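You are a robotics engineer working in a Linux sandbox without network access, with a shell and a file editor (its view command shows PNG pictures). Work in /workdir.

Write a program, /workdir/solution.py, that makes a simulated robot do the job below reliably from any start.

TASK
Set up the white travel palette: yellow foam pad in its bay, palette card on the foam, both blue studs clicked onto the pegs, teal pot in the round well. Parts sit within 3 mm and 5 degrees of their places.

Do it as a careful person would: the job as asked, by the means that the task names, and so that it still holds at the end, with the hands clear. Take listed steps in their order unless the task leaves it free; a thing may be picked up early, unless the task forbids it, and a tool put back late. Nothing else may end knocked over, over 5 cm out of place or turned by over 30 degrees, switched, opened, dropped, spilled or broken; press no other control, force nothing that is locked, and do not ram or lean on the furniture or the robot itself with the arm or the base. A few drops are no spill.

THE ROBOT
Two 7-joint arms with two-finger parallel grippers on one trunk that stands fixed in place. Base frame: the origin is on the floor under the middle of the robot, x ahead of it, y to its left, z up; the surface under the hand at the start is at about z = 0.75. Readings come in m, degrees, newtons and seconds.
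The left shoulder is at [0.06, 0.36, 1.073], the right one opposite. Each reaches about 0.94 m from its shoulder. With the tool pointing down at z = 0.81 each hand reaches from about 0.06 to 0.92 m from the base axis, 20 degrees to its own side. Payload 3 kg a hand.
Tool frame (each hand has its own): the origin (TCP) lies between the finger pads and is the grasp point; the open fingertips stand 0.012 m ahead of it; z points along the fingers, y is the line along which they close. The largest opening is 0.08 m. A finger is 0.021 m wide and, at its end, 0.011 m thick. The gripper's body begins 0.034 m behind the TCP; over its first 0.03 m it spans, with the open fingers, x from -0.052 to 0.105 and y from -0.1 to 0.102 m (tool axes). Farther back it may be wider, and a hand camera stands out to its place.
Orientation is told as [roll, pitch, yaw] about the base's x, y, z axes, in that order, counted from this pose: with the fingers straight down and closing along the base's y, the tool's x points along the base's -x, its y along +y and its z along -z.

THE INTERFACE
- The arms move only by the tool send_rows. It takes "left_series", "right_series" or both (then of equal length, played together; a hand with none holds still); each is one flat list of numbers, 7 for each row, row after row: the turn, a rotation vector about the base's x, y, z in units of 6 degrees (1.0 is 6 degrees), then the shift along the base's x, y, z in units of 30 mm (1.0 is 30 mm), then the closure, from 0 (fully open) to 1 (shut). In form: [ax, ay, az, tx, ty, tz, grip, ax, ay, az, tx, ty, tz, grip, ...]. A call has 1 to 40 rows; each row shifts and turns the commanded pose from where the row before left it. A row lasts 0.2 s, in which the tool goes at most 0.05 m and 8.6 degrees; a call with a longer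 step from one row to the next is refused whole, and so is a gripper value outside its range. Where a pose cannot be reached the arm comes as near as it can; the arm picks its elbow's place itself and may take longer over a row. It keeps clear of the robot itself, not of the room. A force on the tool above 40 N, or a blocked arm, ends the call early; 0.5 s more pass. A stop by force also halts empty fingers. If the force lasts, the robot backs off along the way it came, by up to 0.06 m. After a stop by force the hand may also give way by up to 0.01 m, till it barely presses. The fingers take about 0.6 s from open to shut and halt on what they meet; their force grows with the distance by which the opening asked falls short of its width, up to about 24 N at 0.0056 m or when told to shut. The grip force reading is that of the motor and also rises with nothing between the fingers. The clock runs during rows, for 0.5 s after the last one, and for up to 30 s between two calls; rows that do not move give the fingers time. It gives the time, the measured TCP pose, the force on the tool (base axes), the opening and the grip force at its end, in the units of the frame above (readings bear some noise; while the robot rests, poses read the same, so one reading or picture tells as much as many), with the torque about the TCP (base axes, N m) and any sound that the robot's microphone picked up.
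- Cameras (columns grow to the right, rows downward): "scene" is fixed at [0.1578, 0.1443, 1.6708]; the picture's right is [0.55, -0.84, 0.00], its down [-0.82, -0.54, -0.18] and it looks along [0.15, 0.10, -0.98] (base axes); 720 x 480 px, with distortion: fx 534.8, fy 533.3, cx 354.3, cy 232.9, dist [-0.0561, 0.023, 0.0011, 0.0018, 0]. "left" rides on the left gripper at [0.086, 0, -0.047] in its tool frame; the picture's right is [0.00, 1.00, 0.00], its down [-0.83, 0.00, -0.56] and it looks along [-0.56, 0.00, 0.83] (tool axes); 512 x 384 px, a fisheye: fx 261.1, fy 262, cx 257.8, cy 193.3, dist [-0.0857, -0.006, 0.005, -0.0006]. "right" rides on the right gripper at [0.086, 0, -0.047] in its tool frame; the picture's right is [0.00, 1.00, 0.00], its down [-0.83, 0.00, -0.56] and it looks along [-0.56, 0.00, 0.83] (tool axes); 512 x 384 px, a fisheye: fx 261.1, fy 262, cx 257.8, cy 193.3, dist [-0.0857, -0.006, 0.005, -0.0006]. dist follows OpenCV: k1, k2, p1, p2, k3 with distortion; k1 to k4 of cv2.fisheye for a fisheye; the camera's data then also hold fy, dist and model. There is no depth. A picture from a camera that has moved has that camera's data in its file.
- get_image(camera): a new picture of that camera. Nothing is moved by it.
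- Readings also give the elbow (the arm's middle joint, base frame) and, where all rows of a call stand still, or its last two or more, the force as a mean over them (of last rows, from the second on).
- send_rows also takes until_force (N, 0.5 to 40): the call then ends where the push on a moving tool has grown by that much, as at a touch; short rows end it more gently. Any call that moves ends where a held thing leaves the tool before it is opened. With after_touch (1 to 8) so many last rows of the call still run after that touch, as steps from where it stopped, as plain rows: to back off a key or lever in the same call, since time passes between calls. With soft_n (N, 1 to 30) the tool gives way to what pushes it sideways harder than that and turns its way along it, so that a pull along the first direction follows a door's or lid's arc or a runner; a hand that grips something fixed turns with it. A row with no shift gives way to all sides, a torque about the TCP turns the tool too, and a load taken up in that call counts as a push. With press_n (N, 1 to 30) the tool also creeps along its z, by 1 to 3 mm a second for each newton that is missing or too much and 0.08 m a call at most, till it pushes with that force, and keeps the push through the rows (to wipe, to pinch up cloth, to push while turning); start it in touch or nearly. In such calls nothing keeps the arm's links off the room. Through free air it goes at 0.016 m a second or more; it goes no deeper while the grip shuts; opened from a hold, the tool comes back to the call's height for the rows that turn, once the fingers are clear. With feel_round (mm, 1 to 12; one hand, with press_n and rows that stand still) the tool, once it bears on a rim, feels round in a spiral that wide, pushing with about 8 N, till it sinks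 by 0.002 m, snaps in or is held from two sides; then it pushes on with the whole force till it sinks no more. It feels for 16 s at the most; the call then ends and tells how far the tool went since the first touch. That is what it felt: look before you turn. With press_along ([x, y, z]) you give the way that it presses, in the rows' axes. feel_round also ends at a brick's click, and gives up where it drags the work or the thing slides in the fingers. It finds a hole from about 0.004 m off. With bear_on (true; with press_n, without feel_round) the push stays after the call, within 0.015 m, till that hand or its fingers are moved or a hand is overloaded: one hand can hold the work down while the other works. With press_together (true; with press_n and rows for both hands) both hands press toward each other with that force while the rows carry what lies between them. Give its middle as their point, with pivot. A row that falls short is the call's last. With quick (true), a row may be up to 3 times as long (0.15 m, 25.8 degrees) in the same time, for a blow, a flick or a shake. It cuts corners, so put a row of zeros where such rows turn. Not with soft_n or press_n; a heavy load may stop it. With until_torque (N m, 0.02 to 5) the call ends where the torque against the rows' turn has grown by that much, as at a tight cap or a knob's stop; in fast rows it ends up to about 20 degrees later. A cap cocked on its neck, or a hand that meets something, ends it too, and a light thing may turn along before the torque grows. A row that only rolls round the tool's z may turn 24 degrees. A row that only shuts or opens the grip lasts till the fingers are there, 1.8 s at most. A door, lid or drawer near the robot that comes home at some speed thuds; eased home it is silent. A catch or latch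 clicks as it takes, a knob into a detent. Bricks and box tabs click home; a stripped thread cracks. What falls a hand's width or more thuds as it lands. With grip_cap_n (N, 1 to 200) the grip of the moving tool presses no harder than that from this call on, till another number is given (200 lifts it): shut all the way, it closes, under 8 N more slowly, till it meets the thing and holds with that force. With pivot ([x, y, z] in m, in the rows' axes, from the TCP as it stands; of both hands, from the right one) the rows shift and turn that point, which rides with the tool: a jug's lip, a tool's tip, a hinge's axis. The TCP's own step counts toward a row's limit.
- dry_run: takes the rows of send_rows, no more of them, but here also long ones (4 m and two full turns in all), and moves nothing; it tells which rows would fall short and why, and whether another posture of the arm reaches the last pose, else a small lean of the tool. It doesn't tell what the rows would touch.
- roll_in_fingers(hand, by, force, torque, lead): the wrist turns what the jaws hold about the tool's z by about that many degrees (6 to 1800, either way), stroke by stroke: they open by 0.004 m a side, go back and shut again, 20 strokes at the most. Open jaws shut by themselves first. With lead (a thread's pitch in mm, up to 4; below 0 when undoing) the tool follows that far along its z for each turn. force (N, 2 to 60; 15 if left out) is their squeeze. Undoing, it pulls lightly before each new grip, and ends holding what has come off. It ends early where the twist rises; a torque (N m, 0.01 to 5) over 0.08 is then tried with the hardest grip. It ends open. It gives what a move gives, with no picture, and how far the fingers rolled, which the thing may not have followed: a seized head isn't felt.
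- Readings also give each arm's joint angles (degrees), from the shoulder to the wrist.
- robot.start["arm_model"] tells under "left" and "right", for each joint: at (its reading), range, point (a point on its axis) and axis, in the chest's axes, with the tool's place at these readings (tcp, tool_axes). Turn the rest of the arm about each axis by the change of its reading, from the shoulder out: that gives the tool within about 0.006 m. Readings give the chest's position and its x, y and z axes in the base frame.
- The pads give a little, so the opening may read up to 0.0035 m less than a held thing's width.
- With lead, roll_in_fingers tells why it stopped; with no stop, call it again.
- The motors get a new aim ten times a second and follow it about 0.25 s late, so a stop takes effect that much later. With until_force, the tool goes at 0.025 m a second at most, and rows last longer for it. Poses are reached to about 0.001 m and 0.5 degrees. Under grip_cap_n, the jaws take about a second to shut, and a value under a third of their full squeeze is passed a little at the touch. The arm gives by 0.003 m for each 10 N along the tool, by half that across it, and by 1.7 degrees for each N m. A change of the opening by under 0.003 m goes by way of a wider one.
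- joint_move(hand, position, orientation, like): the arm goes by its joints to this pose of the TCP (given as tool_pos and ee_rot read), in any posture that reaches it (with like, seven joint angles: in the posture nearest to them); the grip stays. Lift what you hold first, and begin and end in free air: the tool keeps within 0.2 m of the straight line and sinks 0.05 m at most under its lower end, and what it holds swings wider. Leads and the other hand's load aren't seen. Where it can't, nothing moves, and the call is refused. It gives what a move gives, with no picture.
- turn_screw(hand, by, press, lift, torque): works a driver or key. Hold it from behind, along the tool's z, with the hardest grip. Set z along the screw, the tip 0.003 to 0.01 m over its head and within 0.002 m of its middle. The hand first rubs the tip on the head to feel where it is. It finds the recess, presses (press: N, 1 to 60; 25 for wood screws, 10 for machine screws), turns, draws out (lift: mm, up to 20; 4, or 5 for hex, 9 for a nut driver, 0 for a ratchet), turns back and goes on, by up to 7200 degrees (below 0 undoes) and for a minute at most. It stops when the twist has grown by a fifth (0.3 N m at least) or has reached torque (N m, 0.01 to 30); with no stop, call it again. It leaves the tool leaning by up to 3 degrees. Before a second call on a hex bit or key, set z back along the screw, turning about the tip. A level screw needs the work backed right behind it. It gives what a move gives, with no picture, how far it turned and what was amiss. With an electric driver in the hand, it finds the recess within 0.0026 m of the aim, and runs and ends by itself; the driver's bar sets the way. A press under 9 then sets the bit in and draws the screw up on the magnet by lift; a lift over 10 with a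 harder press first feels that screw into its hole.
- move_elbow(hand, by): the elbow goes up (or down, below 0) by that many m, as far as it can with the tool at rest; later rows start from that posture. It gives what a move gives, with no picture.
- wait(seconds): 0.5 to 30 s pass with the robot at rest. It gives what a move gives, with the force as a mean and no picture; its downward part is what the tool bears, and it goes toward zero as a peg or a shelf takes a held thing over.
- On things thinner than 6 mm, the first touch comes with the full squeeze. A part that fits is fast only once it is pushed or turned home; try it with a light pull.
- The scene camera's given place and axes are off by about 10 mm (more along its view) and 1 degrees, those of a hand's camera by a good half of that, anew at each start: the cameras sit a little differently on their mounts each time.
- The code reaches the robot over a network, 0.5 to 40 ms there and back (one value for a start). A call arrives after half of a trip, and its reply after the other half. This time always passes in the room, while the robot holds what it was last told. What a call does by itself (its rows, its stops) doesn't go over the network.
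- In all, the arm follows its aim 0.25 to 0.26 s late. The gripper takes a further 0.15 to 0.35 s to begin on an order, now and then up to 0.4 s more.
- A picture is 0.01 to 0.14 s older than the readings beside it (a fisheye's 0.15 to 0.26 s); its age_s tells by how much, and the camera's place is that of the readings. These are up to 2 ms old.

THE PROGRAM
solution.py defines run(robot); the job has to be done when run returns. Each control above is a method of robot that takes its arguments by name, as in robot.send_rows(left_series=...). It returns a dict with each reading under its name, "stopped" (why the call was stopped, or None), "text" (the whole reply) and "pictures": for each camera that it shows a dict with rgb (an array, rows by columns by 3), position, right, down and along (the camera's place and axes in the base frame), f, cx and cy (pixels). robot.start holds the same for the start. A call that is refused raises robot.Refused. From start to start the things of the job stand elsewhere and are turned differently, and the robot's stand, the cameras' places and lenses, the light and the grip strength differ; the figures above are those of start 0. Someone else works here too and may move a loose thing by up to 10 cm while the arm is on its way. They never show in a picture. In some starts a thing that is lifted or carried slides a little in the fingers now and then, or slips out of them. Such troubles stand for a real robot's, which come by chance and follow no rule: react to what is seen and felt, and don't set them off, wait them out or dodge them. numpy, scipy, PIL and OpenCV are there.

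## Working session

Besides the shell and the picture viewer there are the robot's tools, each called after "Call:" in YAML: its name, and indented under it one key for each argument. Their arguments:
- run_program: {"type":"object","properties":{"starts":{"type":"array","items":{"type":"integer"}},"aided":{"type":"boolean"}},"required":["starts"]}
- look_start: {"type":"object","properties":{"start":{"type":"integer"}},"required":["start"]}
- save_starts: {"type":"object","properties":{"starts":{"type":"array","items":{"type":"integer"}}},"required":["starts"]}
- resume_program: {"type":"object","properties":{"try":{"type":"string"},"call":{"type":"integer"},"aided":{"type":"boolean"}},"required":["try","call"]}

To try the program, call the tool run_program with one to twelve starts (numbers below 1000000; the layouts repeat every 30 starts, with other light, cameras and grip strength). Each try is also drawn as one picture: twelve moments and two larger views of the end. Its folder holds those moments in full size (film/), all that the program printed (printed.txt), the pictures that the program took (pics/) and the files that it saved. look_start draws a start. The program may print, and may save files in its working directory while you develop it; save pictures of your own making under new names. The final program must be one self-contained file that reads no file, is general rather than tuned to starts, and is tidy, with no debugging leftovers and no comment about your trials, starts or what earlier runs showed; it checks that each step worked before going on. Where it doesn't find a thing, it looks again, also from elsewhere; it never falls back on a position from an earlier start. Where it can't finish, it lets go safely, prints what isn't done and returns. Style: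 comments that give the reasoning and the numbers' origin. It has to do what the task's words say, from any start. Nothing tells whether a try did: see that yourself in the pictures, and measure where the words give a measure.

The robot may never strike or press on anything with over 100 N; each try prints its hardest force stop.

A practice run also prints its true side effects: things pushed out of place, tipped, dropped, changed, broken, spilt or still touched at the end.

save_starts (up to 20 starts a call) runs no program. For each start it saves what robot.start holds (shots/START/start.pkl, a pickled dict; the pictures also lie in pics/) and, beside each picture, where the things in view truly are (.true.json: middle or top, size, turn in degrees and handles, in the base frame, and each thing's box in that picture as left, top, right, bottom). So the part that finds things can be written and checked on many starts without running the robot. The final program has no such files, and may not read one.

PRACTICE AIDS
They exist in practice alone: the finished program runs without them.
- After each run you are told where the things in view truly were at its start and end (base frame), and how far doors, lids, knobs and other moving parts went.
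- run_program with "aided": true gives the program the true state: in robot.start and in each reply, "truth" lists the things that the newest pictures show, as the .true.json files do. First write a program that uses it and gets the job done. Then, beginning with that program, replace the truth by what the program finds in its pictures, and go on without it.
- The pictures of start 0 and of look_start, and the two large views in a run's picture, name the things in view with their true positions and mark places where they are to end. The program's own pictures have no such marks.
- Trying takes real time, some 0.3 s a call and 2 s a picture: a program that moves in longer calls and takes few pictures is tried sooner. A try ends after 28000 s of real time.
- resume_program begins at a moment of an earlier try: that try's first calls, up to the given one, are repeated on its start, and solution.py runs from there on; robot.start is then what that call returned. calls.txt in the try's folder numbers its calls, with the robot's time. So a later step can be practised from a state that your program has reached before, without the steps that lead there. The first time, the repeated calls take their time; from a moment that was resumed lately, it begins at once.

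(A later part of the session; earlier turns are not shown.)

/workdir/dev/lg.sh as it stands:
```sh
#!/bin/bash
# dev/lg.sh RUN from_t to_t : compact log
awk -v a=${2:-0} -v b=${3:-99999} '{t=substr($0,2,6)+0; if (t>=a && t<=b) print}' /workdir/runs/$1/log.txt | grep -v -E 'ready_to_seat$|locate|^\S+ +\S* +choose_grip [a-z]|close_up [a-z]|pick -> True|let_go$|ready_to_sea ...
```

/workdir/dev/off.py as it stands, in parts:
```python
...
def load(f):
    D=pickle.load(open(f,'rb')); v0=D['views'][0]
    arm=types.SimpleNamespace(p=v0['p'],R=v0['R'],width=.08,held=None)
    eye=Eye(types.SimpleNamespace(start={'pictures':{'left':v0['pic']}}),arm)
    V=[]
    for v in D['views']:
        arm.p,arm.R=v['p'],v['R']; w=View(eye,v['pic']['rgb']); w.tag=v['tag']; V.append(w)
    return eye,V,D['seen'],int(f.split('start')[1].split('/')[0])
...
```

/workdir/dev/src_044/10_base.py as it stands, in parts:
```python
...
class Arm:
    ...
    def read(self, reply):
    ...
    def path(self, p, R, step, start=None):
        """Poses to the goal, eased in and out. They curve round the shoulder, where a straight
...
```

```bash
cd /workdir && dev/lg.sh 045_start612 150 380 | cut -c1-200 | head -120; sed -n 1,110p src/20_sight.py
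```

```text
[154.8] * touch [637.1 144.9 776.1] [0.1, 0.4, 0.0] w 3.8
[157.8] feel -> 0.1
[157.8] seated ['foam pad in it']
[157.8] === checkpoint call 72
[157.8] advance card on the foam
[171.9] pictures 21 .. 23
[171.9] close_up -> card[841.1 285.1 761.5] y2.8 p11.4 r-0.6 m1.00 ERR[0. 0.1 0.8] -0.2
[171.9] choose_grip -> (tool[823.3 284.3 768.7] yaw 3 lean 11.4 st 0.650, 66.0)
[178.7] picture 24
[178.7] fit card[841.9 285.1 761.7] y2.7 p11.4 r-0.6 m0.68 ERR[0.9 0.1 1. ] -0.3
[178.7] pinch card[841.1 285.1 761.5] y2.8 p11.4 r-0.6 m1.00 ERR[0. 0.1 0.8] -0.2 tool[823.3 284.3 768.7] yaw 3 lean 11.4 st 0.650 66.0
[178.7] reach_down card[841.1 285.1 761.5] y2.8 p11.4 r-0.6 m1.00 ERR[0. 0.1 0.8] -0.2 tool[823.3 284.3 768.7] yaw 3 lean 11.4 st 0.650 66.0
[182.1] settle True [821.8 284.2 772.6] [-0.6 -0.1 -0.5] [-0.01 -0.12 0.13]
[183.3] settle True [823.7 283.8 768.8] [0.4 -0.5 0.1] [-0.01 -0.12 0.13]
[185.4] jaws 50.0 -> 53.5 at [823.7 283.8 768.9] [-0.6 0.3 -0.1]
[186.3] jaws 0 -> 53.5 at [823.7 283.8 768.9] [-0.3 1.3 -0.5]
[187.6] picture 25
[187.6] fit card[840.8 285. 780.8] y2.8 p11.4 r-1.2 m0.77 ERR[-0.3 -0. 1.1] -0.2
[187.6] held [-15.6 -0. 10.7] [-0.1 0. ] w 53.5
[187.6] place card on the foam
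[187.6] hover card[637.6 144.7 764. ] y-98.2 m0.00 ERR[-203.4 -140.3 -15.7] -11.2
[187.6] carry tool[638.6 152.2 774.7] yaw -98 lean 0.1 st 0.534
[187.6] height 798 via [array([769., 183.])]
[193.5] picture 26
[193.5] fit card[635.2 133.5 787.8] y-98.3 p0.1 r-0.0 m0.32 ERR[-0.8 -2.5 4.1] -0.3
[193.5] held [-18. -0. 10.7] [-0.1 0. ] w 53.5
[193.5] palette_stays
[193.5] palette_stays -> True
[193.5] hover -> True
[193.5] lay_in tool[640.1 162.5 774.7] yaw -98 lean 0.1 st 0.532
[196.3] settle True [639.6 163. 781.1] [-0.5 0.5 -0.6] [-0.08 0.01 -0.14]
[199.3] settle True [640. 162.8 777.5] [-0.1 0.3 -0.2] [-0.08 0.01 -0.14]
[199.3] lay_in -> True
[202.8] place -> True
[215.8] pictures 27 .. 29
[215.8] fit palette[640.9 167. 750. ] y81.8 m1.00 ERR[-0.1 0. -3.8] -0.2
[215.8] seated ['foam pad in it', 'card on the fo']
[215.8] === checkpoint call 104
[215.8] advance stud on the outer peg
[228.2] pictures 30 .. 32
[228.2] close_up -> stud[672.6 304.6 750. ] y-0.0 m0.97 ERR[-0.4 -0.4 0. ] 0.0
[228.2] choose_grip -> (tool[672.6 304.6 764.5] yaw -52 lean 0.0 st 0.536, 36.0)
[243.8] picture 33
[243.8] fit stud[672.3 304.5 750. ] y-0.0 m0.89 ERR[-0.7 -0.5 0. ] 0.0
[243.8] pinch stud[672.6 304.6 750. ] y-0.0 m0.97 ERR[-0.4 -0.4 0. ] 0.0 tool[672.6 304.6 764.5] yaw -52 lean 0.0 st 0.536 36.0
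[243.8] reach_down stud[672.6 304.6 750. ] y-0.0 m0.97 ERR[-0.4 -0.4 0. ] 0.0 tool[672.6 304.6 764.5] yaw -52 lean 0.0 st 0.536 36.0
[247.1] settle True [672.7 304.5 778.6] [0.1 -0.1 0.1] [-0.2 0.1 -0.2]
[249.9] settle True [672.4 304.6 764. ] [-0.2 0. -0.5] [-0.2 0.1 -0.2]
[251.2] jaws 0 -> 23.0 at [672.4 304.6 764. ] [-0.2 0.6 -0.3]
[252.6] picture 34
[252.6] fit stud[673.5 304.9 768.7] y-52.7 p0.0 r0.2 m0.81 ERR[0.5 -0.1 -0.3] 0.0
[252.6] fit stud[673.5 304.9 768.7] y-52.7 p0.0 r0.2 m0.83 ERR[0.5 -0.1 -0.3] 0.0
[252.6] fit stud[673.5 304.9 768.7] y-52.7 p0.0 r0.2 m0.83 ERR[0.5 -0.1 -0.3] 0.0
[252.6] held [-0.2 0. 14. ] [0.2 -0. ] w 23.0
[252.6] place stud on the outer peg
[252.6] hover stud[628.6 81.1 765. ] y-68.2 m0.00 ERR[-150.4 -52.9 15. ] 0.0
[252.6] carry tool[628.5 81.2 779. ] yaw -68 lean 0.2 st 0.552
[252.6] height 800 via [array([791., 246.])]
[258.4] picture 35
[258.4] fit stud[627.9 81.4 783.6] y-68.2 p0.1 r-0.0 m0.83 ERR[-0.1 -0.6 -0.4] 0.0
[258.4] fit stud[627.9 81.4 783.6] y-68.2 p0.1 r-0.0 m0.78 ERR[-0.2 -0.6 -0.4] 0.0
[258.4] fit stud[627.8 81.4 783.6] y-68.2 p0.1 r-0.0 m0.80 ERR[-0.2 -0.6 -0.4] 0.0
[258.4] held [-0.2 0. 17.5] [0.2 -0. ] w 23.0
[258.4] palette_stays
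[258.4] palette_stays -> True
[258.4] hover -> True
[258.4] push_in tool[628.5 81.2 782.5] yaw -68 lean 0.2 st 0.552
[261.1] settle True [628.3 81.1 792.9] [-0.2 -0.1 -0.1] [-0.09 -0.04 -0.01]
[263.6] * touch snap [628.9 81.7 782.4] [-0.9, 0.1, -0.1] w 23.0
[263.6] push_in -> True
[267.7] place -> True
[281.1] pictures 36 .. 38
[281.1] fit palette[640.9 167. 750. ] y81.8 m1.00 ERR[-0.1 -0. -3.8] -0.2
[281.1] fit stud[628.7 81.4 764.4] y81.8 m0.87 ERR[-0.3 -0.6 -0.6] 0.0
[281.1] feel [628.5 81.1 779. ] 8000
[283.4] jaws 4.0 -> 5.1 at [617.8 170.2 860.5] [1.2 -0.7 -0.1]
[291.1] * touch [628.3 80.5 790.9] [-0.4, 0.0, 0.5] w 5.1
[293.9] feel -> -0.1
[293.9] seated ['foam pad in it', 'card on the fo', 'stud on the ou']
[293.9] === checkpoint call 140
[293.9] advance stud on the inner peg
[308.1] pictures 39 .. 41
[308.1] close_up -> stud[778.6 134.2 750. ] y-0.0 m0.97 ERR[-0.4 0.2 0. ] 0.0
[308.1] choose_grip -> (tool[778.6 134.2 764.5] yaw -60 lean 0.0 st 0.672, 36.0)
[318.5] picture 42
[318.5] fit stud[778.8 134.3 750. ] y-0.0 m0.85 ERR[-0.2 0.3 0. ] 0.0
[318.5] pinch stud[778.6 134.2 750. ] y-0.0 m0.97 ERR[-0.4 0.2 0. ] 0.0 tool[778.6 134.2 764.5] yaw -60 lean 0.0 st 0.672 36.0
[318.5] reach_down stud[778.6 134.2 750. ] y-0.0 m0.97 ERR[-0.4 0.2 0. ] 0.0 tool[778.6 134.2 764.5] yaw -60 lean 0.0 st 0.672 36.0
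[321.0] settle True [778.5 133.6 778.5] [-0.1 -0.6 0. ] [-0.09 -0.05 -0.1 ]
[326.0] settle True [778.9 133.9 764.5] [0.3 -0.3 0. ] [-0.09 -0.05 0. ]
[327.5] jaws 0 -> 23.1 at [779.2 134.3 764.7] [0.2 0.3 0.1]
[328.8] picture 43
[328.8] fit stud[777.5 136.3 768.4] y-60.0 m0.79 ERR[-0.5 0.3 0.4] 0.0
[328.8] fit stud[777.5 136.3 768.4] y-60.0 m0.79 ERR[-0.5 0.3 0.4] 0.0
[328.8] fit stud[777.5 136.3 764.1] y-60.0 m0.09 ERR[-0.5 0.3 -3.9] 0.0
[328.8] held [0.1 -0. 14.7] [0.4 -0. ] w 23.1
[328.8] place stud on the inner peg
[328.8] hover stud[646.8 208.8 765. ] y-53.2 m0.00 ERR[17.8 126.8 0. ] 0.0
[328.8] carry tool[647. 208.6 779.7] yaw -53 lean 0.4 st 0.526
[328.8] height 801 via []
[332.5] picture 44
[332.5] fit stud[646.5 208.8 786. ] y-52.9 p0.2 r0.2 m0.85 ERR[-0.5 0.8 0. ] 0.0
[332.5] fit stud[646.5 208.8 786. ] y-52.9 p0.2 r0.2 m0.90 ERR[-0.5 0.8 0. ] 0.0
[332.5] fit stud[646.5 208.8 781.6] y-52.9 p0.2 r0.2 m0.20 ERR[-0.5 0.8 -4.4] 0.0
[332.5] held [0.1 -0. 14.7] [0.4 -0. ] w 23.1
[332.5] palette_stays
[332.5] palette_stays -> True
[332.5] hover -> True
[332.5] push_in tool[647. 208.6 779.7] yaw -53 lean 0.4 st 0.526
[335.8] settle True [646.7 208.6 790.5] [-0.3 0. 0.3] [0.1 0.2 -0.25]
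[338.2] * touch [646.8 209. 779.5] [-1.4, -0.1, 0.7] w 23.1
[338.2] push_in -> True
[342.3] place -> True
[355.3] pictures 45 .. 47
[355.3] fit palette[641. 167.1 750. ] y81.9 m1.00 ERR[-0. 0.1 -3.8] -0.1
[355.3] fit stud[628.8 81.5 764.5] y81.9 m0.91 ERR[-0.2 -0.5 -0.5] 0.0
[355.3] fit stud[647.2 209.2 763.9] y81.9 m0.97 ERR[0.2 0.2 -1.1] 0.0
[355.3] feel [647. 208.9 779. ] 8000
[357.2] jaws 4.0 -> 4.6 at [617.4 169.8 861.3] [-0.3 0. 0.3]
[365.1] * touch [647.1 208.3 791.1] [-0.5, 0.9, 0.8] w 4.6

# ---------------------------------------------------------------- shapes

def oblong(length, width, count=14):
    """Points round a rectangle, and their outward normals."""
    points, normals = [], []
    for n, across, reach in (((0, 1), length, width), ((0, -1), length, width),
                             ((1, 0), width, length), ((-1, 0), width, length)):
        steps = np.linspace(-0.44, 0.44, round(count * np.sqrt(across / width)))
        points += [(n[0] * reach / 2 + n[1] * s * across, n[1] * reach / 2 + n[0] * s * across, 0) for s in steps]
        normals += [(*n, 0)] * len(steps)
    return np.array(points, float), np.array(normals, float)


def circle(diameter, count=40):
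    normals = np.array([along(a) for a in np.arange(count) * 360 / count])
    return normals * diameter / 2, normals


def lattice(length, width, spacing):
    """Points that cover a rectangle out to its edges."""
    x, y = np.meshgrid(*(np.linspace(-s / 2, s / 2, int(np.ceil(s / spacing)) + 1) for s in (length, width)))
    return np.c_[x.ravel(), y.ravel(), 0 * x.ravel()]


def crossing(eye, points, height):
    """Where the rays from the eye to the points reach that height: x, y and the share of the way."""
    share = (height - eye[2]) / np.minimum(points[..., 2] - eye[2], -1e-6)
    return (*(eye[k] + share * (points[..., k] - eye[k]) for k in (0, 1)), share)


class Kind:
    """An upright box or cylinder of one colour; its frame lies in the middle of its underside."""

    def __init__(self, name, colour, length, width, height, is_round=False):
        self.name, self.colour, self.is_round = name, colour, is_round
        self.length, self.width, self.height = length * MM, width * MM, height * MM
        self.outline = circle(self.width) if is_round else oblong(self.length, self.width)

    def covers(self, x, y, margin=0.0):
        if self.is_round:
            return np.hypot(x, y) < self.width / 2 + margin
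        return (abs(x) < self.length / 2 + margin) & (abs(y) < self.width / 2 + margin)

    def top(self, x, y, margin):
        """Its height as an obstacle."""
        return np.where(self.covers(x, y, margin), self.height, -np.inf)

    def hides(self, eye, points):
        """Whether it lies between the eye and the points."""
        hidden = False
        for height in np.linspace(self.height, 0, 4 if self.is_round else 1):
            x, y, share = crossing(eye, points, height)
            hidden = hidden | ((share < 1) & self.covers(x, y, 3 * MM))
        return hidden

    def edges(self, eye):
        """Colours that end at an edge, its points, its normals and, unless it is level, its
        direction, as seen from `eye`. Under the lamp a box's sides look as dark as the
        bench, so it ends at its top."""
        points, normals = self.outline
        yield (self.colour,), points + UP * self.height, normals


class Palette(Kind):
    def top(self, x, y, margin):
        top = super().top(x, y, margin)
        top = np.where(BAY.covers(x - BAY_X, y, -margin), BAY_FLOOR, top)
        top = np.where(WELL.covers(x - WELL_X, y, -margin), WELL_FLOOR, top)
        return np.where(np.min([np.hypot(x - u, y) for u in PEG_X], axis=0) < 3 * MM + margin, PEG_TOP, top)


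class Backdrop(Kind):
    def hides(self, eye, points):
        """The palette as it hides the card's edges: white on white has none, whether the card
        lies before or behind it. Over the foam in the bay they show, short of the dark gap round it."""
        x, y, _ = crossing(eye, points, self.height)
        white = self.covers(x, y, 2 * MM) | self.covers(*crossing(eye, points, 0)[:2], 2 * MM)
        return white & ~BAY.covers(x - BAY_X, y, -2.5 * MM)


class Well(Kind):
    def edges(self, eye):
        """A hole: the light side of its edge is the outer one."""
        points, normals = self.outline
        yield ("white",), points, -normals


class Foam(Kind):
    def edges(self, eye):
        """Under the lamp its side may look light or dark, so a side in view counts only from close
        by, in the hand's shadow, where it is yellow down to its foot. Glare may turn the top white."""
        points, normals = self.outline
        far = np.sum((eye - points) * normals, axis=1) < 0.015 * eye[2]
        yield ("yellow", "white"), points[far] + UP * self.height, normals[far]
        if eye[2] < 0.11:
            yield ("yellow",), points[~far] + UP * MM, normals[~far]    # the edge is rounded by 1 mm


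class Card(Kind):
    def edges(self, eye):
        """In glare the foam is hardly darker than a card that lies on it, but still yellower."""
        points, normals = self.outline
        yield ("white", "not yellow"), points + UP * self.height, normals


class Cup(Kind):
    """A cylinder with an opening in one end, in any attitude."""

    def __init__(self, name, colours, width, height, inset, bore, open_end):
```

```bash
cd /workdir && dev/lg.sh 045_start612 364 520 | grep -E '\*|seated|feel|stud' | cut -c1-200; sed -n 110,215p src/20_sight.py; cat > dev/tilts.py <<'EOF'
import sys,pickle,numpy as np,glob,os,re
for d in sorted(glob.glob('runs/04[245]_start*')+glob.glob('runs/029_start*')):
    D=pickle.load(open(d+'/data.pkl','rb'))['views']; T=[v['truth'] for v in D if any(a['name']=='travel palette' for a in v['truth'])][-1]
    L=open(d+'/log.txt').read()
    print(os.path.basename(d),[(a['centre'][2],a['tilt']) for a in T if a['name'] in('blue press stud','palette card')],'snaps',len(re.findall('snap',L)),'pops',len(re.findall('pop',L)))
EOF
python3 dev/tilts.py
```

```text
[365.1] * touch [647.1 208.3 791.1] [-0.5, 0.9, 0.8] w 4.6
[367.9] feel -> 0.1
[367.9] seated ['foam pad in it', 'card on the fo', 'stud on the ou', 'stud on the in']
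[401.1] * stopped in row 13 (left hand): the held thing left the tool; the comma [728.9 242.6 800.9] [-1.0, 0.2, 0.7] w 0.2
[418.1] fit stud[628.9 81.4 764.2] y81.9 m0.86 ERR[-0.1 -0.6 -0.8] 0.0
[418.1] fit stud[647.1 209.4 763.6] y81.9 m0.99 ERR[0.1 0.4 -1.4] 0.0
[418.1] seated ['foam pad in it', 'card on the fo', 'stud on the ou', 'stud on the in']
[486.8] * touch [653.2 244.4 781.8] [-0.4, -0.6, 0.7] w 31.9
[503.9] fit stud[628.7 81.6 764.2] y81.9 m0.85 ERR[-0.3 -0.4 -0.8] 0.0
[503.9] fit stud[647. 209.3 763.9] y81.9 m0.98 ERR[-0. 0.3 -1.1] 0.0
[503.9] seated ['foam pad in it', 'card on the fo', 'stud on the ou', 'stud on the in', 'pot in the wel']
    def __init__(self, name, colours, width, height, inset, bore, open_end):
        super().__init__(name, colours[0], width, width, height, True)
        self.colours, self.inset, self.bore, self.open_end = colours, inset * MM, bore * MM, open_end

    def edges(self, eye):
        """Its outline: the rims where just one of their two faces is in view, and the wall
        between them. Rounded rims make it look smaller by the inset."""
        points, normals = circle(self.width - 2 * self.inset)
        eye = eye - UP * self.height / 2
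        wall = np.sum((eye - points) * normals, axis=1) > 0
        for end in (-1, 1):
            edge = wall != (end * eye[2] > self.height / 2)
            rim = points + UP * (self.height + end * (self.height - self.inset)) / 2
            yield self.colours, rim[edge], normals[edge] + end * UP
        heights = np.linspace(0, self.height, int(self.height * np.sin(np.radians(slope(unit(eye)))) / 0.002))[1:-1]
        for flank in np.flatnonzero(wall != np.roll(wall, 1)):
            yield self.colours, points[flank] + np.outer(heights, UP), normals[flank] + 0 * heights[:, None], UP
        if self.open_end * unit(eye - self.open_end * UP * self.height / 2)[2] > 0.15:
            points, normals = circle(self.bore, int(self.bore / MM) + 10)
            yield ("light", "dark"), points + UP * self.height * (self.open_end > 0), -normals


class Pot(Kind):
    def edges(self, eye):
        """While it stands, its glossy wall mirrors the bench, and only the lip shows clean edges."""
        points, normals = self.outline
        far = normals @ unit(eye) < 0.1
        yield ("teal",), points[far] + UP * self.height, normals[far]
        yield ("white",), points - 2.6 * MM * normals + UP * self.height, -normals


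class Rest(Kind):
    """The wooden pad rest: two rails 8 mm wide, 72 mm apart, and a bar between them."""

    def covers(self, x, y, margin=0.0):
        rail = abs(abs(y) - 36 * MM) < 4 * MM + margin
        return super().covers(x, y, margin) & (rail | (abs(x) < 8 * MM + margin))

    def edges(self, eye):
        points, normals = oblong(self.length, 8 * MM, 4)
        for side in (-1, 1):
            rail = points + [0, side * 36 * MM, self.height]
            far = np.sum((eye - rail) * normals, axis=1) < 0
            yield ("wood",), rail[far], normals[far]


class Lid(Kind):
    def top(self, x, y, margin):
        """A tray with a 3 mm floor and wall; its faint colour places it only to about 2 mm."""
        margin += 2 * MM
        return np.where(self.covers(x, y, -3 * MM - margin), 3 * MM, super().top(x, y, margin))


# Sizes in mm, measured in calibrated close views; the palette's heights also by touch.
PALETTE = Palette("palette", "white", 204, 74, 14.5)
BACKDROP = Backdrop("palette", "white", 204, 74, 14.5)
BAY = Kind("bay", "white", 118, 57.4, 0)
WELL = Well("well", "white", 34.6, 34.6, 0, True)
FOAM = Foam("foam pad", "yellow", 115, 55, 6)
CARD = Card("card", "white", 114, 54, 0.6)
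STUD = Cup("stud", ("blue",), 24, 14, inset=0.55, bore=6.6, open_end=-1)
POT = Pot("pot", "teal", 32, 32, 30, True)
TUMBLED_POT = Cup("pot", ("teal", "dark"), 32, 30, inset=0.5, bore=26.8, open_end=1)
REST = Rest("pad rest", "wood", 124, 80, 14)
LID = Lid("lid", "olive", 308, 212, 12)
MAT = Kind("cutting mat", "green", 270, 200, 3)

# In the palette's frame, whose x points toward the well; SEATS tells where each part's underside belongs.
BAY_X, WELL_X, PEG_X = -22.3 * MM, 78.7 * MM, (-86.8 * MM, 42.2 * MM)
BAY_FLOOR, WELL_FLOOR, PEG_TOP = 8 * MM, 6 * MM, 23 * MM
SEATS = {
    "foam pad in its bay": (FOAM, (BAY_X, 0, BAY_FLOOR)),
    "card on the foam": (CARD, (BAY_X, 0, BAY_FLOOR + FOAM.height)),
    "stud on the outer peg": (STUD, (PEG_X[0], 0, 15 * MM)),
    "stud on the inner peg": (STUD, (PEG_X[1], 0, 15 * MM)),
    "pot in the well": (POT, (WELL_X, 0, WELL_FLOOR)),
}


class Thing:
    """A kind at a pose, or without a kind, a bare pose. `match` is the share of its outline that
    the pictures bore out; `evidence` also grows with how much of it was in sight."""

    def __init__(self, kind, p, R=np.eye(3), match=0.0):
        self.kind, self.p, self.R = kind, np.array(p, float), R
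        self.match, self.evidence = match, 0.0

    def at(self, points):
        return np.asarray(points) @ self.R.T + self.p

    def local(self, points):
        return (points - self.p) @ self.R

    def moved(self, change):
        """Shifted (m) and turned (radians) in its own frame."""
        return Thing(self.kind, self.at(change[:3]), self.R @ Rot.from_rotvec(change[3:6]).as_matrix())

    def upside_down(self):
        return self.moved([0, 0, self.kind.height, np.pi, 0, 0])

    def inside(self, frame):
        """The same thing, given in another thing's frame."""
        return Thing(self.kind, frame.local(self.p), frame.R.T @ self.R, self.match)

    def carried_by(self, frame):
        """The reverse of `inside`."""Traceback (most recent call last):
  File "/workdir/dev/tilts.py", line 3, in <module>
    D=pickle.load(open(d+'/data.pkl','rb'))['views']; T=[v['truth'] for v in D if any(a['name']=='travel palette' for a in v['truth'])][-1]
                  ~~~~^^^^^^^^^^^^^^^^^^^^
FileNotFoundError: [Errno 2] No such file or directory: 'runs/029_start180/data.pkl'
```

```bash
cd /workdir && sed -i "s/+glob.glob('runs\/029_start\*')//" dev/tilts.py && python3 dev/tilts.py; df -h /workdir | tail -1
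```

```text
042_start423 [(0.764, 0), (0.772, 0), (0.772, 0)] snaps 2 pops 0
042_start426 [(0.764, 0), (0.772, 0), (0.772, 0)] snaps 2 pops 0
042_start427 [(0.764, 0), (0.772, 0), (0.772, 0)] snaps 2 pops 0
042_start432 [(0.764, 0), (0.772, 0), (0.772, 0)] snaps 2 pops 0
042_start433 [(0.764, 0), (0.772, 0), (0.772, 0)] snaps 2 pops 0
042_start434 [(0.764, 0), (0.772, 0), (0.772, 0)] snaps 2 pops 0
042_start435 [(0.764, 0), (0.772, 0), (0.772, 0)] snaps 2 pops 0
042_start436 [(0.764, 0), (0.772, 0), (0.772, 0)] snaps 2 pops 0
042_start446 [(0.764, 0), (0.772, 0), (0.772, 0)] snaps 2 pops 0
042_start463 [(0.765, 0), (0.772, 2), (0.772, 0)] snaps 1 pops 0
042_start466 [(0.75, 0), (0.757, 0), (0.757, 0)] snaps 0 pops 0
042_start493 [(0.764, 0), (0.772, 0), (0.772, 0)] snaps 2 pops 0
044_start600 [(0.764, 0), (0.772, 0), (0.772, 0)] snaps 2 pops 0
044_start601 [(0.764, 0), (0.772, 0), (0.772, 0)] snaps 2 pops 0
044_start602 [(0.764, 0), (0.772, 0), (0.772, 0)] snaps 2 pops 0
044_start603 [(0.764, 0), (0.772, 0), (0.772, 0)] snaps 2 pops 0
044_start604 [(0.764, 0), (0.772, 0), (0.772, 0)] snaps 2 pops 0
044_start605 [(0.764, 0), (0.772, 0), (0.772, 0)] snaps 2 pops 0
044_start608 [(0.764, 0), (0.772, 0), (0.772, 0)] snaps 2 pops 0
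044_start609 [(0.764, 0), (0.772, 0), (0.772, 0)] snaps 2 pops 0
044_start610 [(0.764, 0), (0.772, 0), (0.772, 0)] snaps 2 pops 0
044_start611 [(0.764, 0), (0.772, 0), (0.772, 0)] snaps 2 pops 0
044_start618 [(0.764, 0), (0.772, 0), (0.772, 0)] snaps 2 pops 0
044_start619 [(0.764, 0), (0.772, 0), (0.772, 0)] snaps 2 pops 0
045_start606 [(0.764, 0), (0.772, 0), (0.772, 0)] snaps 2 pops 0
045_start607 [(0.764, 0), (0.772, 0), (0.772, 0)] snaps 2 pops 0
045_start612 [(0.765, 0), (0.772, 0), (0.772, 2)] snaps 1 pops 0
045_start613 [(0.764, 0), (0.772, 0), (0.772, 0)] snaps 2 pops 0
045_start614 [(0.764, 0), (0.772, 0), (0.772, 0)] snaps 2 pops 0
045_start615 [(0.764, 0), (0.772, 0), (0.772, 0)] snaps 2 pops 0
045_start616 [(0.764, 0), (0.772, 0), (0.772, 0)] snaps 2 pops 0
045_start617 [(0.764, 0), (0.772, 0), (0.772, 0)] snaps 2 pops 0
045_start620 [(0.764, 0), (0.772, 0), (0.772, 0)] snaps 2 pops 0
045_start621 [(0.764, 0), (0.772, 0), (0.772, 0)] snaps 2 pops 0
045_start622 [(0.764, 0), (0.772, 0), (0.772, 0)] snaps 2 pops 0
045_start623 [(0.764, 0), (0.772, 0), (0.772, 0)] snaps 2 pops 0
/dev/vda        252G   12G   71G  14% /
```

```bash
cd /workdir; cat > dev/cardhand.py <<'EOF'
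# true pose of the held card in the tool frame at each picture
import sys,pickle,numpy as np,glob,os,re
np.set_printoptions(suppress=True,precision=1,linewidth=200)
for d in sys.argv[1:]:
    if not os.path.exists(d+'/data.pkl'): continue
    D=pickle.load(open(d+'/data.pkl','rb'))['views']; o=[]
    for i,v in enumerate(D):
        if v['held'] and v['held'][0]=='card':
            c=[a for a in v['truth'] if a['name']=='palette card']
            if c: o.append(f"{i}:{((np.array(c[0]['centre'])-v['p'])@v['R']*1000).round(0)} t{c[0]['tilt']}/{np.degrees(np.arccos(abs(v['R'][2,2]))):.0f}")
    print(os.path.basename(d),' '.join(o))
EOF
python3 dev/cardhand.py runs/04[245]_start*; dev/lg.sh 042_start463 0 9999 | grep -E 'fit card|held \[-?[0-9.]+ -?0\. |lay_in|hover card' | head -20; for d in runs/02[6789]_start*; do echo -n "$(basename $d):$(grep -c snap $d/log.txt) "; done
```

```text
042_start423 50:[-9.  0. 10.] t7/7 51:[-8. -1. 11.] t0/0
042_start426 25:[-0. -0. 11.] t0/0 26:[-0. -0. 12.] t0/0
042_start427 50:[-24.  -0.  12.] t0/0 51:[-24.  -0.  12.] t0/0
042_start432 38:[ 1. -0. 12.] t0/0 39:[ 1.  0. 12.] t0/0
042_start433 87:[-44.  -0.  14.] t3/0 88:[-45.  -0.  15.] t1/3
042_start434 38:[-0. -0. 11.] t0/0 39:[-0. -0. 12.] t0/0
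042_start435 63:[ 1.  0. 11.] t11/11 64:[ 0. -0. 11.] t0/0
042_start436 100:[-0.  0. 12.] t0/0 101:[-0. -0. 12.] t0/0
042_start446 44:[-0. -1. 11.] t8/8 45:[-1.  0. 11.] t0/0
042_start463 56:[-43.  -0.  12.] t0/0 57:[-43.  -0.  12.] t0/0
042_start466 
042_start493 94:[42. -0. 17.] t0/5 95:[42. -0. 17.] t0/5
044_start600 46:[ 1.  0. 12.] t0/0 47:[ 1. -0. 12.] t0/0
044_start601 31:[40. -0. 13.] t18/18 32:[40.  0. 13.] t1/3 37:[-0. -0. 12.] t0/0 38:[-0. -0. 12.] t0/0
044_start602 25:[ 8. -1. 12.] t0/0 26:[ 8.  0. 12.] t0/0
044_start603 25:[-8. -0. 11.] t7/7 26:[-9.  0. 10.] t1/0 27:[-9. -0. 10.] t1/0 41:[ 0.  1. 11.] t0/0 42:[-0.  0. 11.] t0/0
044_start604 25:[ 1.  0. 11.] t0/0 26:[ 0. -0. 11.] t0/0
044_start605 38:[ 5. -0.  9.] t7/6 39:[ 5. -0. 10.] t1/4 40:[6. 0. 9.] t1/3 54:[ 0. -0. 12.] t0/0 55:[-0.  0. 11.] t0/0
044_start608 58:[ 0.  0. 12.] t0/0 72:[ 1.  0. 12.] t1/0 73:[ 1. -0. 11.] t0/0 74:[ 0. -0. 11.] t0/0 88:[ 0.  0. 12.] t0/0 138:[-1.  0. 12.] t0/0 139:[-0.  0. 12.] t0/0
044_start609 46:[-1.  0. 10.] t1/1 47:[-1.  0. 10.] t0/0
044_start610 25:[ 0. -0. 10.] t9/8 26:[ 0. -1. 10.] t1/0
044_start611 25:[-24.  -0.  10.] t11/11 26:[-24.  -0.  10.] t1/0
044_start618 92:[ 1. -0. 10.] t15/14 93:[ 1. -0. 10.] t1/0
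044_start619 25:[ 0. -0. 11.] t0/0 26:[ 0. -0. 11.] t0/0
045_start606 25:[-0.  0. 12.] t0/0 26:[ 0. -0. 12.] t0/0
045_start607 62:[17.  0. 12.] t0/0 63:[17.  0. 11.] t0/0
045_start612 25:[-15.   0.  11.] t11/12 26:[-15.   0.  15.] t6/0
045_start613 56:[-45.  -0.  12.] t0/0 57:[-45.   0.  11.] t0/0
045_start614 25:[ 0. -0. 11.] t8/8 26:[ 0.  0. 11.] t8/7 31:[-0.  0. 12.] t0/0 32:[-0. -0. 11.] t0/0
045_start615 34:[ 0. -0. 10.] t11/11 35:[0. 1. 9.] t0/0
045_start616 62:[ 0. -0. 12.] t0/0 63:[ 1.  0. 12.] t0/0
045_start617 25:[-7.  0. 11.] t7/8 26:[-8. -0. 11.] t1/0
045_start620 25:[-24.   0.  10.] t1/0 26:[-24.   1.  12.] t2/0
045_start621 31:[-0. -0. 11.] t7/7 45:[-20.  -0.  10.] t7/7 46:[-20.   0.  10.] t0/0
045_start622 56:[-4.  0. 12.] t0/0 57:[-5. -0. 12.] t0/0
045_start623 39:[25. -4. 28.] t11/9 66:[ 9. -0. 12.] t0/0 67:[ 9. -0. 12.] t0/0
[154.6] held [0.2 -0. 13.7] [0.2 0.3] w 54.0
[159.5] held [0.2 -0. 13.7] [0.2 0.3] w 54.0
[159.5] lay_in tool[656. 166.8 771.8] yaw -90 lean 0.2 st 0.546
[166.7] lay_in -> True
[233.6] fit card[838.5 140.3 759.7] y2.3 p-0.0 r21.1 m0.68 ERR[-2.5 -0.8 1. ] 0.3
[417.1] fit card[842. 110.6 750.1] y12.9 p-0.1 r0.0 m1.00 ERR[-0. -0.4 0.4] -0.1
[425.7] fit card[841.2 110.4 769.5] y13.0 p0.3 r-0.3 m0.82 ERR[-0.8 0.4 0.8] -0.0
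[425.7] held [-43.4 -0. 12.2] [-0.1 0.1] w 53.3
[425.7] hover card[655.8 167.1 764.1] y-90.0 m0.00 ERR[-186.2 57.1 -4.6] -13.0
[431.1] fit card[655.1 156.4 786.1] y-89.7 p0.1 r-0.2 m0.85 ERR[0.1 -1.6 0.4] 0.3
[431.1] held [-44.6 -0. 12.2] [-0.1 0.1] w 53.3
[431.1] lay_in tool[655.8 211.7 776.3] yaw -90 lean 0.1 st 0.533
[441.2] lay_in -> True
[490.2] held [0.1 0. 14.3] [0.2 0. ] w 22.8
[494.7] held [0.1 0. 14.3] [0.2 0. ] w 22.8
[563.8] held [-0.7 0. 14.6] [0.2 -0. ] w 23.0
[567.7] held [-0.7 0. 14.6] [0.2 -0. ] w 23.0
[635.1] held [-0.4 0. 25.9] [0.1 -0. ] w 31.3
[640.2] held [-0.4 0. 25.9] [0.1 -0. ] w 31.3
026_start149:0 026_start150:2 026_start154:2 026_start155:2 026_start156:2 026_start158:2 026_start159:2 026_start160:0 026_start161:2 026_start162:0 026_start164:2 026_start165:2 027_start149:2 027_start160:2 027_start162:2 027_start167:2 027_start168:2 027_start169:2 027_start170:1 027_start171:2 027_start172:2 027_start173:2 027_start174:2 027_start177:2 028_start198:7 028_start200:7 029_start180:2 029_start181:2 029_start182:2 029_start183:2 029_start187:2 029_start190:2 029_start193:2 029_start196:2 029_start205:2 029_start206:2 029_start208:2 029_start209:2 
```

```bash
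cd /workdir && sed -n 215,500p src/20_sight.py
```

```text
        """The reverse of `inside`."""
        return Thing(self.kind, frame.at(self.p), frame.R @ self.R, self.match)

    def top(self, points, margin=0.0):
        """The height of its top over or under the points; -inf beside it."""
        if self.kind.is_round and self.tilt > 25:           # tumbled: the drum that encloses it
            reach = np.hypot(self.kind.width, self.kind.height) / 2
            rise = (self.kind.height * abs(self.R[2, 2]) + self.kind.width * np.hypot(*self.R[2, :2])) / 2
            over = np.linalg.norm((points - self.middle) * FLAT, axis=-1) < reach + margin
            return np.where(over, self.middle[2] + rise, -np.inf)
        local = self.local(points)
        rise = (self.kind.height - local[..., 2]) / max(self.R[2, 2], 0.3)
        x, y, _ = np.moveaxis(local + rise[..., None] * self.R[2], -1, 0)
        return points[..., 2] + rise + self.kind.top(x, y, margin) - self.kind.height

    def hides(self, eye, points):
        return self.kind.hides(self.local(eye), self.local(points))

    @property
    def tilt(self):
        return np.degrees(np.arccos(np.clip(self.R[2, 2], -1, 1)))

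    @property
    def middle(self):
        return self.at(UP * self.kind.height / 2)


# ---------------------------------------------------------------- pictures

class Eye:
    """The hand camera: its lens, and its mount in the tool frame."""

    def __init__(self, robot, arm):
        self.robot, self.arm = robot, arm
        picture = robot.start["pictures"]["left"]
        self.focal = np.array([picture["f"], picture["fy"]])
        self.centre = np.array([picture["cx"], picture["cy"]])
        self.lens = np.r_[picture["dist"][::-1], 1.0]
        axes = Rot.from_matrix(np.array([picture[k] for k in ("right", "down", "along")]).T).as_matrix()
        self.mount = Thing(None, (picture["position"] - arm.p) @ arm.R, arm.R.T @ axes)
        self.cast = np.zeros(2)     # log green/red and green/blue of the bare bench

    def look(self):
        return View(self, self.robot.get_image(camera="left")["pictures"]["left"]["rgb"])

    def balance(self, views, bare):
        """Take the colour cast from points on the bench."""
        pixels = [view.project(bare) for view in views]
        r, g, b = np.log(np.vstack([sample(view.rgb, px[None])[0, view.shows(bare, px)]
                                    for view, px in zip(views, pixels)]) + 8).T
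        self.cast = np.median([g - r, g - b], axis=1)


class View:
    """A picture with the tool pose that it was taken from."""

    def __init__(self, eye, rgb):
        self.eye, self.rgb = eye, rgb.astype(np.float32)
        self.tool, self.opening = Thing(None, eye.arm.p, eye.arm.R), eye.arm.width
        self.load = eye.arm.held and eye.arm.held.carried_by(self.tool)
        self.layers, self.grids = {}, {}

    @property
    def place(self):
        return self.tool.at(self.eye.mount.p)

    def project(self, points, mount=None):
        c = (mount or self.eye.mount).local(self.tool.local(points))
        r = np.hypot(c[..., 0], c[..., 1]) + 1e-12
        angle = np.minimum(np.arctan2(r, c[..., 2]), 1.5)
        bent = angle * np.polyval(self.eye.lens, angle ** 2)
        return c[..., :2] * (bent / r)[..., None] * self.eye.focal + self.eye.centre

    def shows(self, points, pixels):
        """Whether points lie in the lens's circle and are not behind the fingers or their load."""
        off_axis = np.linalg.norm((pixels - self.eye.centre) / self.eye.focal, axis=-1)
        ray = self.tool.local(points) - self.eye.mount.p
        share = (self.eye.mount.p[0] - FINGER / 2) / np.maximum(-ray[..., 0], 1e-6)
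        _, y, z = np.moveaxis(self.eye.mount.p + share[..., None] * ray, -1, 0)
        between = (abs(y) < self.opening / 2 - 0.5 * MM) & (z > -20 * MM)
        shown = (off_axis < 0.95) & (pixels[..., 1] > 4) & ((share > 1) | (z > TIP + 2 * MM) | between)
        return shown & ~self.load.hides(self.place, points) if self.load else shown

    def grid(self, height):
        """The pixels of the grid's cells at that height, and which of them are well in view."""
        if height not in self.grids:
            points = GRID + height * UP
            pixels = self.project(points)
            self.grids[height] = pixels, self.shows(points, pixels) & (unit(self.place - points)[..., 2] > 0.45)
        return self.grids[height]

    def layer(self, colour):
        """How surely each pixel has that colour."""
        if colour not in self.layers:
            logs = np.log(cv2.GaussianBlur(self.rgb, (0, 0), 2 if colour in ("olive", "bare") else 0.8) + 8)
            self.layers[colour] = np.float32(colour_share(colour, *logs.transpose(2, 0, 1), self.eye.cast))
        return self.layers[colour]


def ramp(x, zero, one):
    return np.clip((x - zero) / (one - zero), 0, 1)


def colour_share(colour, r, g, b, cast):
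    """Colours from the logarithms of the channels, whose differences hold in shadow too.

    Measured (green, yellow) against the bench: stud (0.8, -0.33), pot (0.75, 0),
    cutting mat (0.57, 0.14), lid (0.08, 0), wood (-0.06, 0.21), foam (0, 0.65)."""
    green, yellow = g - r - cast[0], g - b - cast[1]
    if colour == "white":
        return np.minimum(np.minimum(r, g), b) / 0.8
    if colour in ("light", "dark"):
        return g / (0.8 if colour == "light" else -0.8)
    if colour == "yellow":
        # Glare clips the foam, which undoes the cast; this mix is blind to warm light and wood.
        return ramp(g - b + 1.5 * np.minimum(g - r, 0), 0.08, 0.3) * ramp(g - r, 0.25, 0.12)
    if colour == "not yellow":
        return (b - g) / 0.25
    if colour == "blue":
        return ramp(green, 0.08, 0.35) * ramp(-yellow - 0.15 * green, 0, 0.08)
    if colour == "teal":
        return ramp(green, 0.1, 0.35) * ramp(abs(yellow + 0.05 * green) - 0.12 * green, 0.05, 0)
    if colour == "wood":
        return ramp(yellow, 0.05, 0.15) * ramp(yellow + 2 * green, 0.4, 0.25)
    if colour == "bare":
        return ramp(abs(yellow + 1.5 * green), 0.12, 0.06) * ramp(yellow, 0.15, 0.07)
    if colour == "olive":
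        return ramp(yellow + 1.5 * green, 0.03, 0.1) * ramp(np.hypot(green, yellow), 0.3, 0.2)
    return ramp(green, 0.2, 0.35) * ramp(yellow, -0.1, 0)


def sample(image, pixels):
    maps = np.float32(pixels).reshape(len(pixels), -1, 2)
    values = cv2.remap(image, maps, None, cv2.INTER_LINEAR, borderMode=cv2.BORDER_REPLICATE)
    return values.reshape(pixels.shape[:-1] + image.shape[2:])


def find_edges(thing, view, reach, others):
    """Search `reach` pixels to either side of the thing's outline for the step in its colour.

    Gives the outline's points, the pixels found for them, the outward directions there, and
    how many points were in sight."""
    found, in_sight = [], 0
    spacing = max(reach / 12, 0.25)
    offsets = np.arange(-reach - 12 * spacing, reach + 12.1 * spacing, spacing)
    for colours, points, normals, *course in thing.kind.edges(thing.local(view.place)):
        if len(points) == 0:
            continue
        pixels, ahead, beyond = (view.project(thing.at(points + 1e-4 * step))
                                 for step in (0, course[0] if course else np.cross(UP, normals), normals))
        tangent = unit(ahead - pixels)
        outward = tangent[:, ::-1] * [1, -1]
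        zoom = np.sum(outward * (beyond - pixels), axis=1)[:, None] / 1e-4
        outward *= np.sign(zoom)
        searched = thing.at(points[:, None] + normals[:, None] * (offsets / (abs(zoom) + 1))[..., None])
        free = np.ones(searched.shape[:2], bool)
        for other in others:
            free &= ~other.hides(view.place, searched)
        lines = (pixels[:, None, None] + outward[:, None, None] * offsets[:, None, None]
                 + tangent[:, None, None] * [[-1], [0], [1]])
        profiles = np.array([sample(view.layer(c), lines).mean(axis=2) for c in colours[:1 if reach > 6 else 2]])
        span = 6 if reach <= 3 else 3
        strength = fall = np.max(np.roll(profiles, span, axis=2) - np.roll(profiles, -span, axis=2), axis=0)
        if reach <= 3:
            # At the last, the raw channels place the edge: blur leaves their steepest point where it is.
            rise = gaussian_filter1d(sample(view.rgb, lines).mean(axis=2), 3, axis=1, order=1)
            strength = np.linalg.norm(rise, axis=2) * ramp(fall, 0.1, 0.25)
        best = 12 + np.argmax((strength * free * np.exp(-0.2 * (offsets / reach) ** 2))[:, 12:-12], axis=1)
        seen = view.shows(thing.at(points), pixels) & free[:, len(offsets) // 2]
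        good = seen & (fall[np.arange(len(best)), best] > 0.25) & (abs(offsets[best]) < reach - spacing / 2)
        burnt_out = sample(view.rgb, lines[:, 6:-6, 1]).min(axis=(1, 2)) > 225
        in_sight += np.sum(good | (seen & ~burnt_out))
        found.append((points[good], (pixels + outward * offsets[best, None])[good], outward[good]))
    return (*map(np.concatenate, zip(*found)), in_sight)


def fit(thing, views, freedom, reaches=(20, 12, 6, 3, 3), others=(), mount_freedom=(0,) * 6):
    """Move the thing till its outline lies on the edges in all the views.

    A freedom is the likely size of a change (3 shifts in mm, 3 turns in degrees, in the
    thing's own frame); 0 holds that one fixed. `others` are things that may hide it.
    The camera's mount can be fitted along with it."""
    eye = views[0].eye
    to_si = np.repeat([MM, np.radians(1)], 3)
    scale = np.r_[freedom * to_si, mount_freedom * to_si, 0.4]  # last: pixels by which edges bloom
    free = np.flatnonzero(scale)
    start, mount, x = thing, eye.mount, np.zeros(len(free))

    def unpack(x):
        change = np.zeros(13)
        change[free] = x * scale[free]
        return start.moved(change), mount.moved(change[6:]), change[12]

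    def misses(x):
        thing, mount, bloom = unpack(x)
        return np.concatenate([np.sum((view.project(thing.at(points), mount) - pixels) * outward, axis=1) + bloom
                               for view, (points, pixels, outward, _) in zip(views, edges)])

    for reach in reaches:
        edges = [find_edges(thing, view, reach, others) for view in views]
        for noise in reach * np.array([0.8, 0.4, 0.2, 0.15]):
            # Gauss-Newton, with Cauchy weights against the edges of other things.
            miss = misses(x)
            slopes = np.array([misses(x + step) - miss for step in np.eye(len(x)) * 1e-4]) * 1e4
            weighted = slopes / (noise ** 2 + miss ** 2)
            x = x - np.linalg.solve(weighted @ slopes.T + np.eye(len(x)), weighted @ miss + x)
        thing, eye.mount, _ = unpack(x)
    # A thing that is mostly out of sight does not count as seen.
    hits, in_sight = np.sum(abs(misses(x)) < 1.2), sum(e[3] for e in edges)
    thing.match = hits / max(in_sight, 0.6 * len(thing.kind.outline[0]))
    thing.evidence = hits - (in_sight - hits) / 3
    return thing


def fit_tumbled(guess, views, others):
    """Fit a round part whatever way it lies, from a first guess at each of 13 directions of its
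    axis. The outline is the same either way up, so its opening has to tell the ends apart."""
    kind = TUMBLED_POT if guess.kind is POT else guess.kind
    attitudes = [turn(along(yaw), tilt) for tilt, span in ((0, 1), (45, 360), (90, 180)) for yaw in range(0, span, 45)]
    guesses = [Thing(kind, guess.middle - R[:, 2] * kind.height / 2, R) for R in attitudes]
    fits = [fit(t, views, (8, 8, 8, 25, 25, 0), (16, 8, 4, 3), others) for t in guesses]
    fits += [fit(t.upside_down(), views, (2, 2, 2, 5, 5, 0), (4, 3), others) for t in fits]
    best = max(fits, key=lambda t: t.evidence)
    return Thing(guess.kind, best.p, best.R, best.match)


# All that the arm can reach, from above.
CELL = 2.5 * MM
GRID = np.stack(np.meshgrid(np.arange(0.1, 1.2, CELL), np.arange(-0.4, 0.9, CELL), 0.0, indexing="ij"), -1)[:, :, 0]


def cell_of(points):
    """The index of the points' cells in the grid."""
    index = np.clip(np.round((points - GRID[0, 0])[..., :2] / CELL), 0, np.array(GRID.shape[:2]) - 1)
    return tuple(np.moveaxis(index.astype(int), -1, 0))


def grown(mask, distance):
    """A mask of the grid, widened all round by that distance, or shrunk if that is negative."""
    size = 2 * round(abs(distance) / CELL) + 1
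    disc = cv2.getStructuringElement(cv2.MORPH_ELLIPSE, (size, size))
    return (cv2.dilate if distance > 0 else cv2.erode)(np.uint8(mask), disc) > 0


def plan(views, colour, height):
    """The colour's share in each cell of the grid at that height; NaN where fewer than two
    views show it. The median over the views removes glare and what stands at another height.
    Glare may bleach the foam in most views, so for yellow the best one counts; there, the
    cream card reaches 0.2."""
    stack = []
    for view in views:
        pixels, seen = view.grid(height)
        share = sample(view.layer(colour), pixels)
        if colour == "white":
            # Exposure varies, so white means much lighter than the bench within 6 cm.
            lit = np.where(seen, cv2.blur(share, (3, 3)), np.float32(99))
            share = ramp(share - cv2.morphologyEx(lit, cv2.MORPH_OPEN, np.ones((49, 49))), 0.3, 0.8)
        stack.append(np.where(seen, share, np.nan))
    count = np.sum(~np.isnan(stack), axis=0)
    median = np.take_along_axis(np.sort(stack, axis=0), np.where(count > 2, count // 2, 0)[None], 0)[0]
    share = ramp(np.fmax.reduce(stack), 0.3, 0.7) if colour == "yellow" else median
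    return np.where(count >= min(2, len(views)), share, np.nan)


def candidates(kind, shares, bench):
    """Poses, best first, at which the kind's footprint has its colour and the surround has not."""
    stride, surround = (2, 0.03) if kind.width > 0.1 else (1, 0.012)
    shares, cell = np.float32(np.nan_to_num(shares - 0.5))[::stride, ::stride], CELL * stride
    reach = np.ceil((np.hypot(kind.length, kind.width) / 2 + 1.5 * surround) / cell)
    x, y = np.mgrid[-reach:reach + 1, -reach:reach + 1] * cell
    best, best_yaw = np.zeros_like(shares), np.zeros_like(shares)
    for yaw in [0] if kind.is_round else np.arange(0, 180, 0.8 / kind.length):
        c, s, _ = along(yaw)
        inside = kind.covers(c * x + s * y, c * y - s * x)
        ring = kind.covers(c * x + s * y, c * y - s * x, surround) & ~inside
        score = cv2.filter2D(shares, -1, np.float32(inside / inside.sum() - ring / ring.sum()))
        best_yaw[score > best] = yaw
        best = np.maximum(best, score)
    things = []
    while len(things) < 4 and best.max() > 0.28:
        peak = np.unravel_index(best.argmax(), best.shape)
        things.append(Thing(kind, GRID[::stride, ::stride][peak] + bench * UP, turn(UP, best_yaw[peak]), best[peak]))
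        cv2.circle(best, (int(peak[1]), int(peak[0])), int(0.7 * kind.width / cell), 0, -1)
    return things
```

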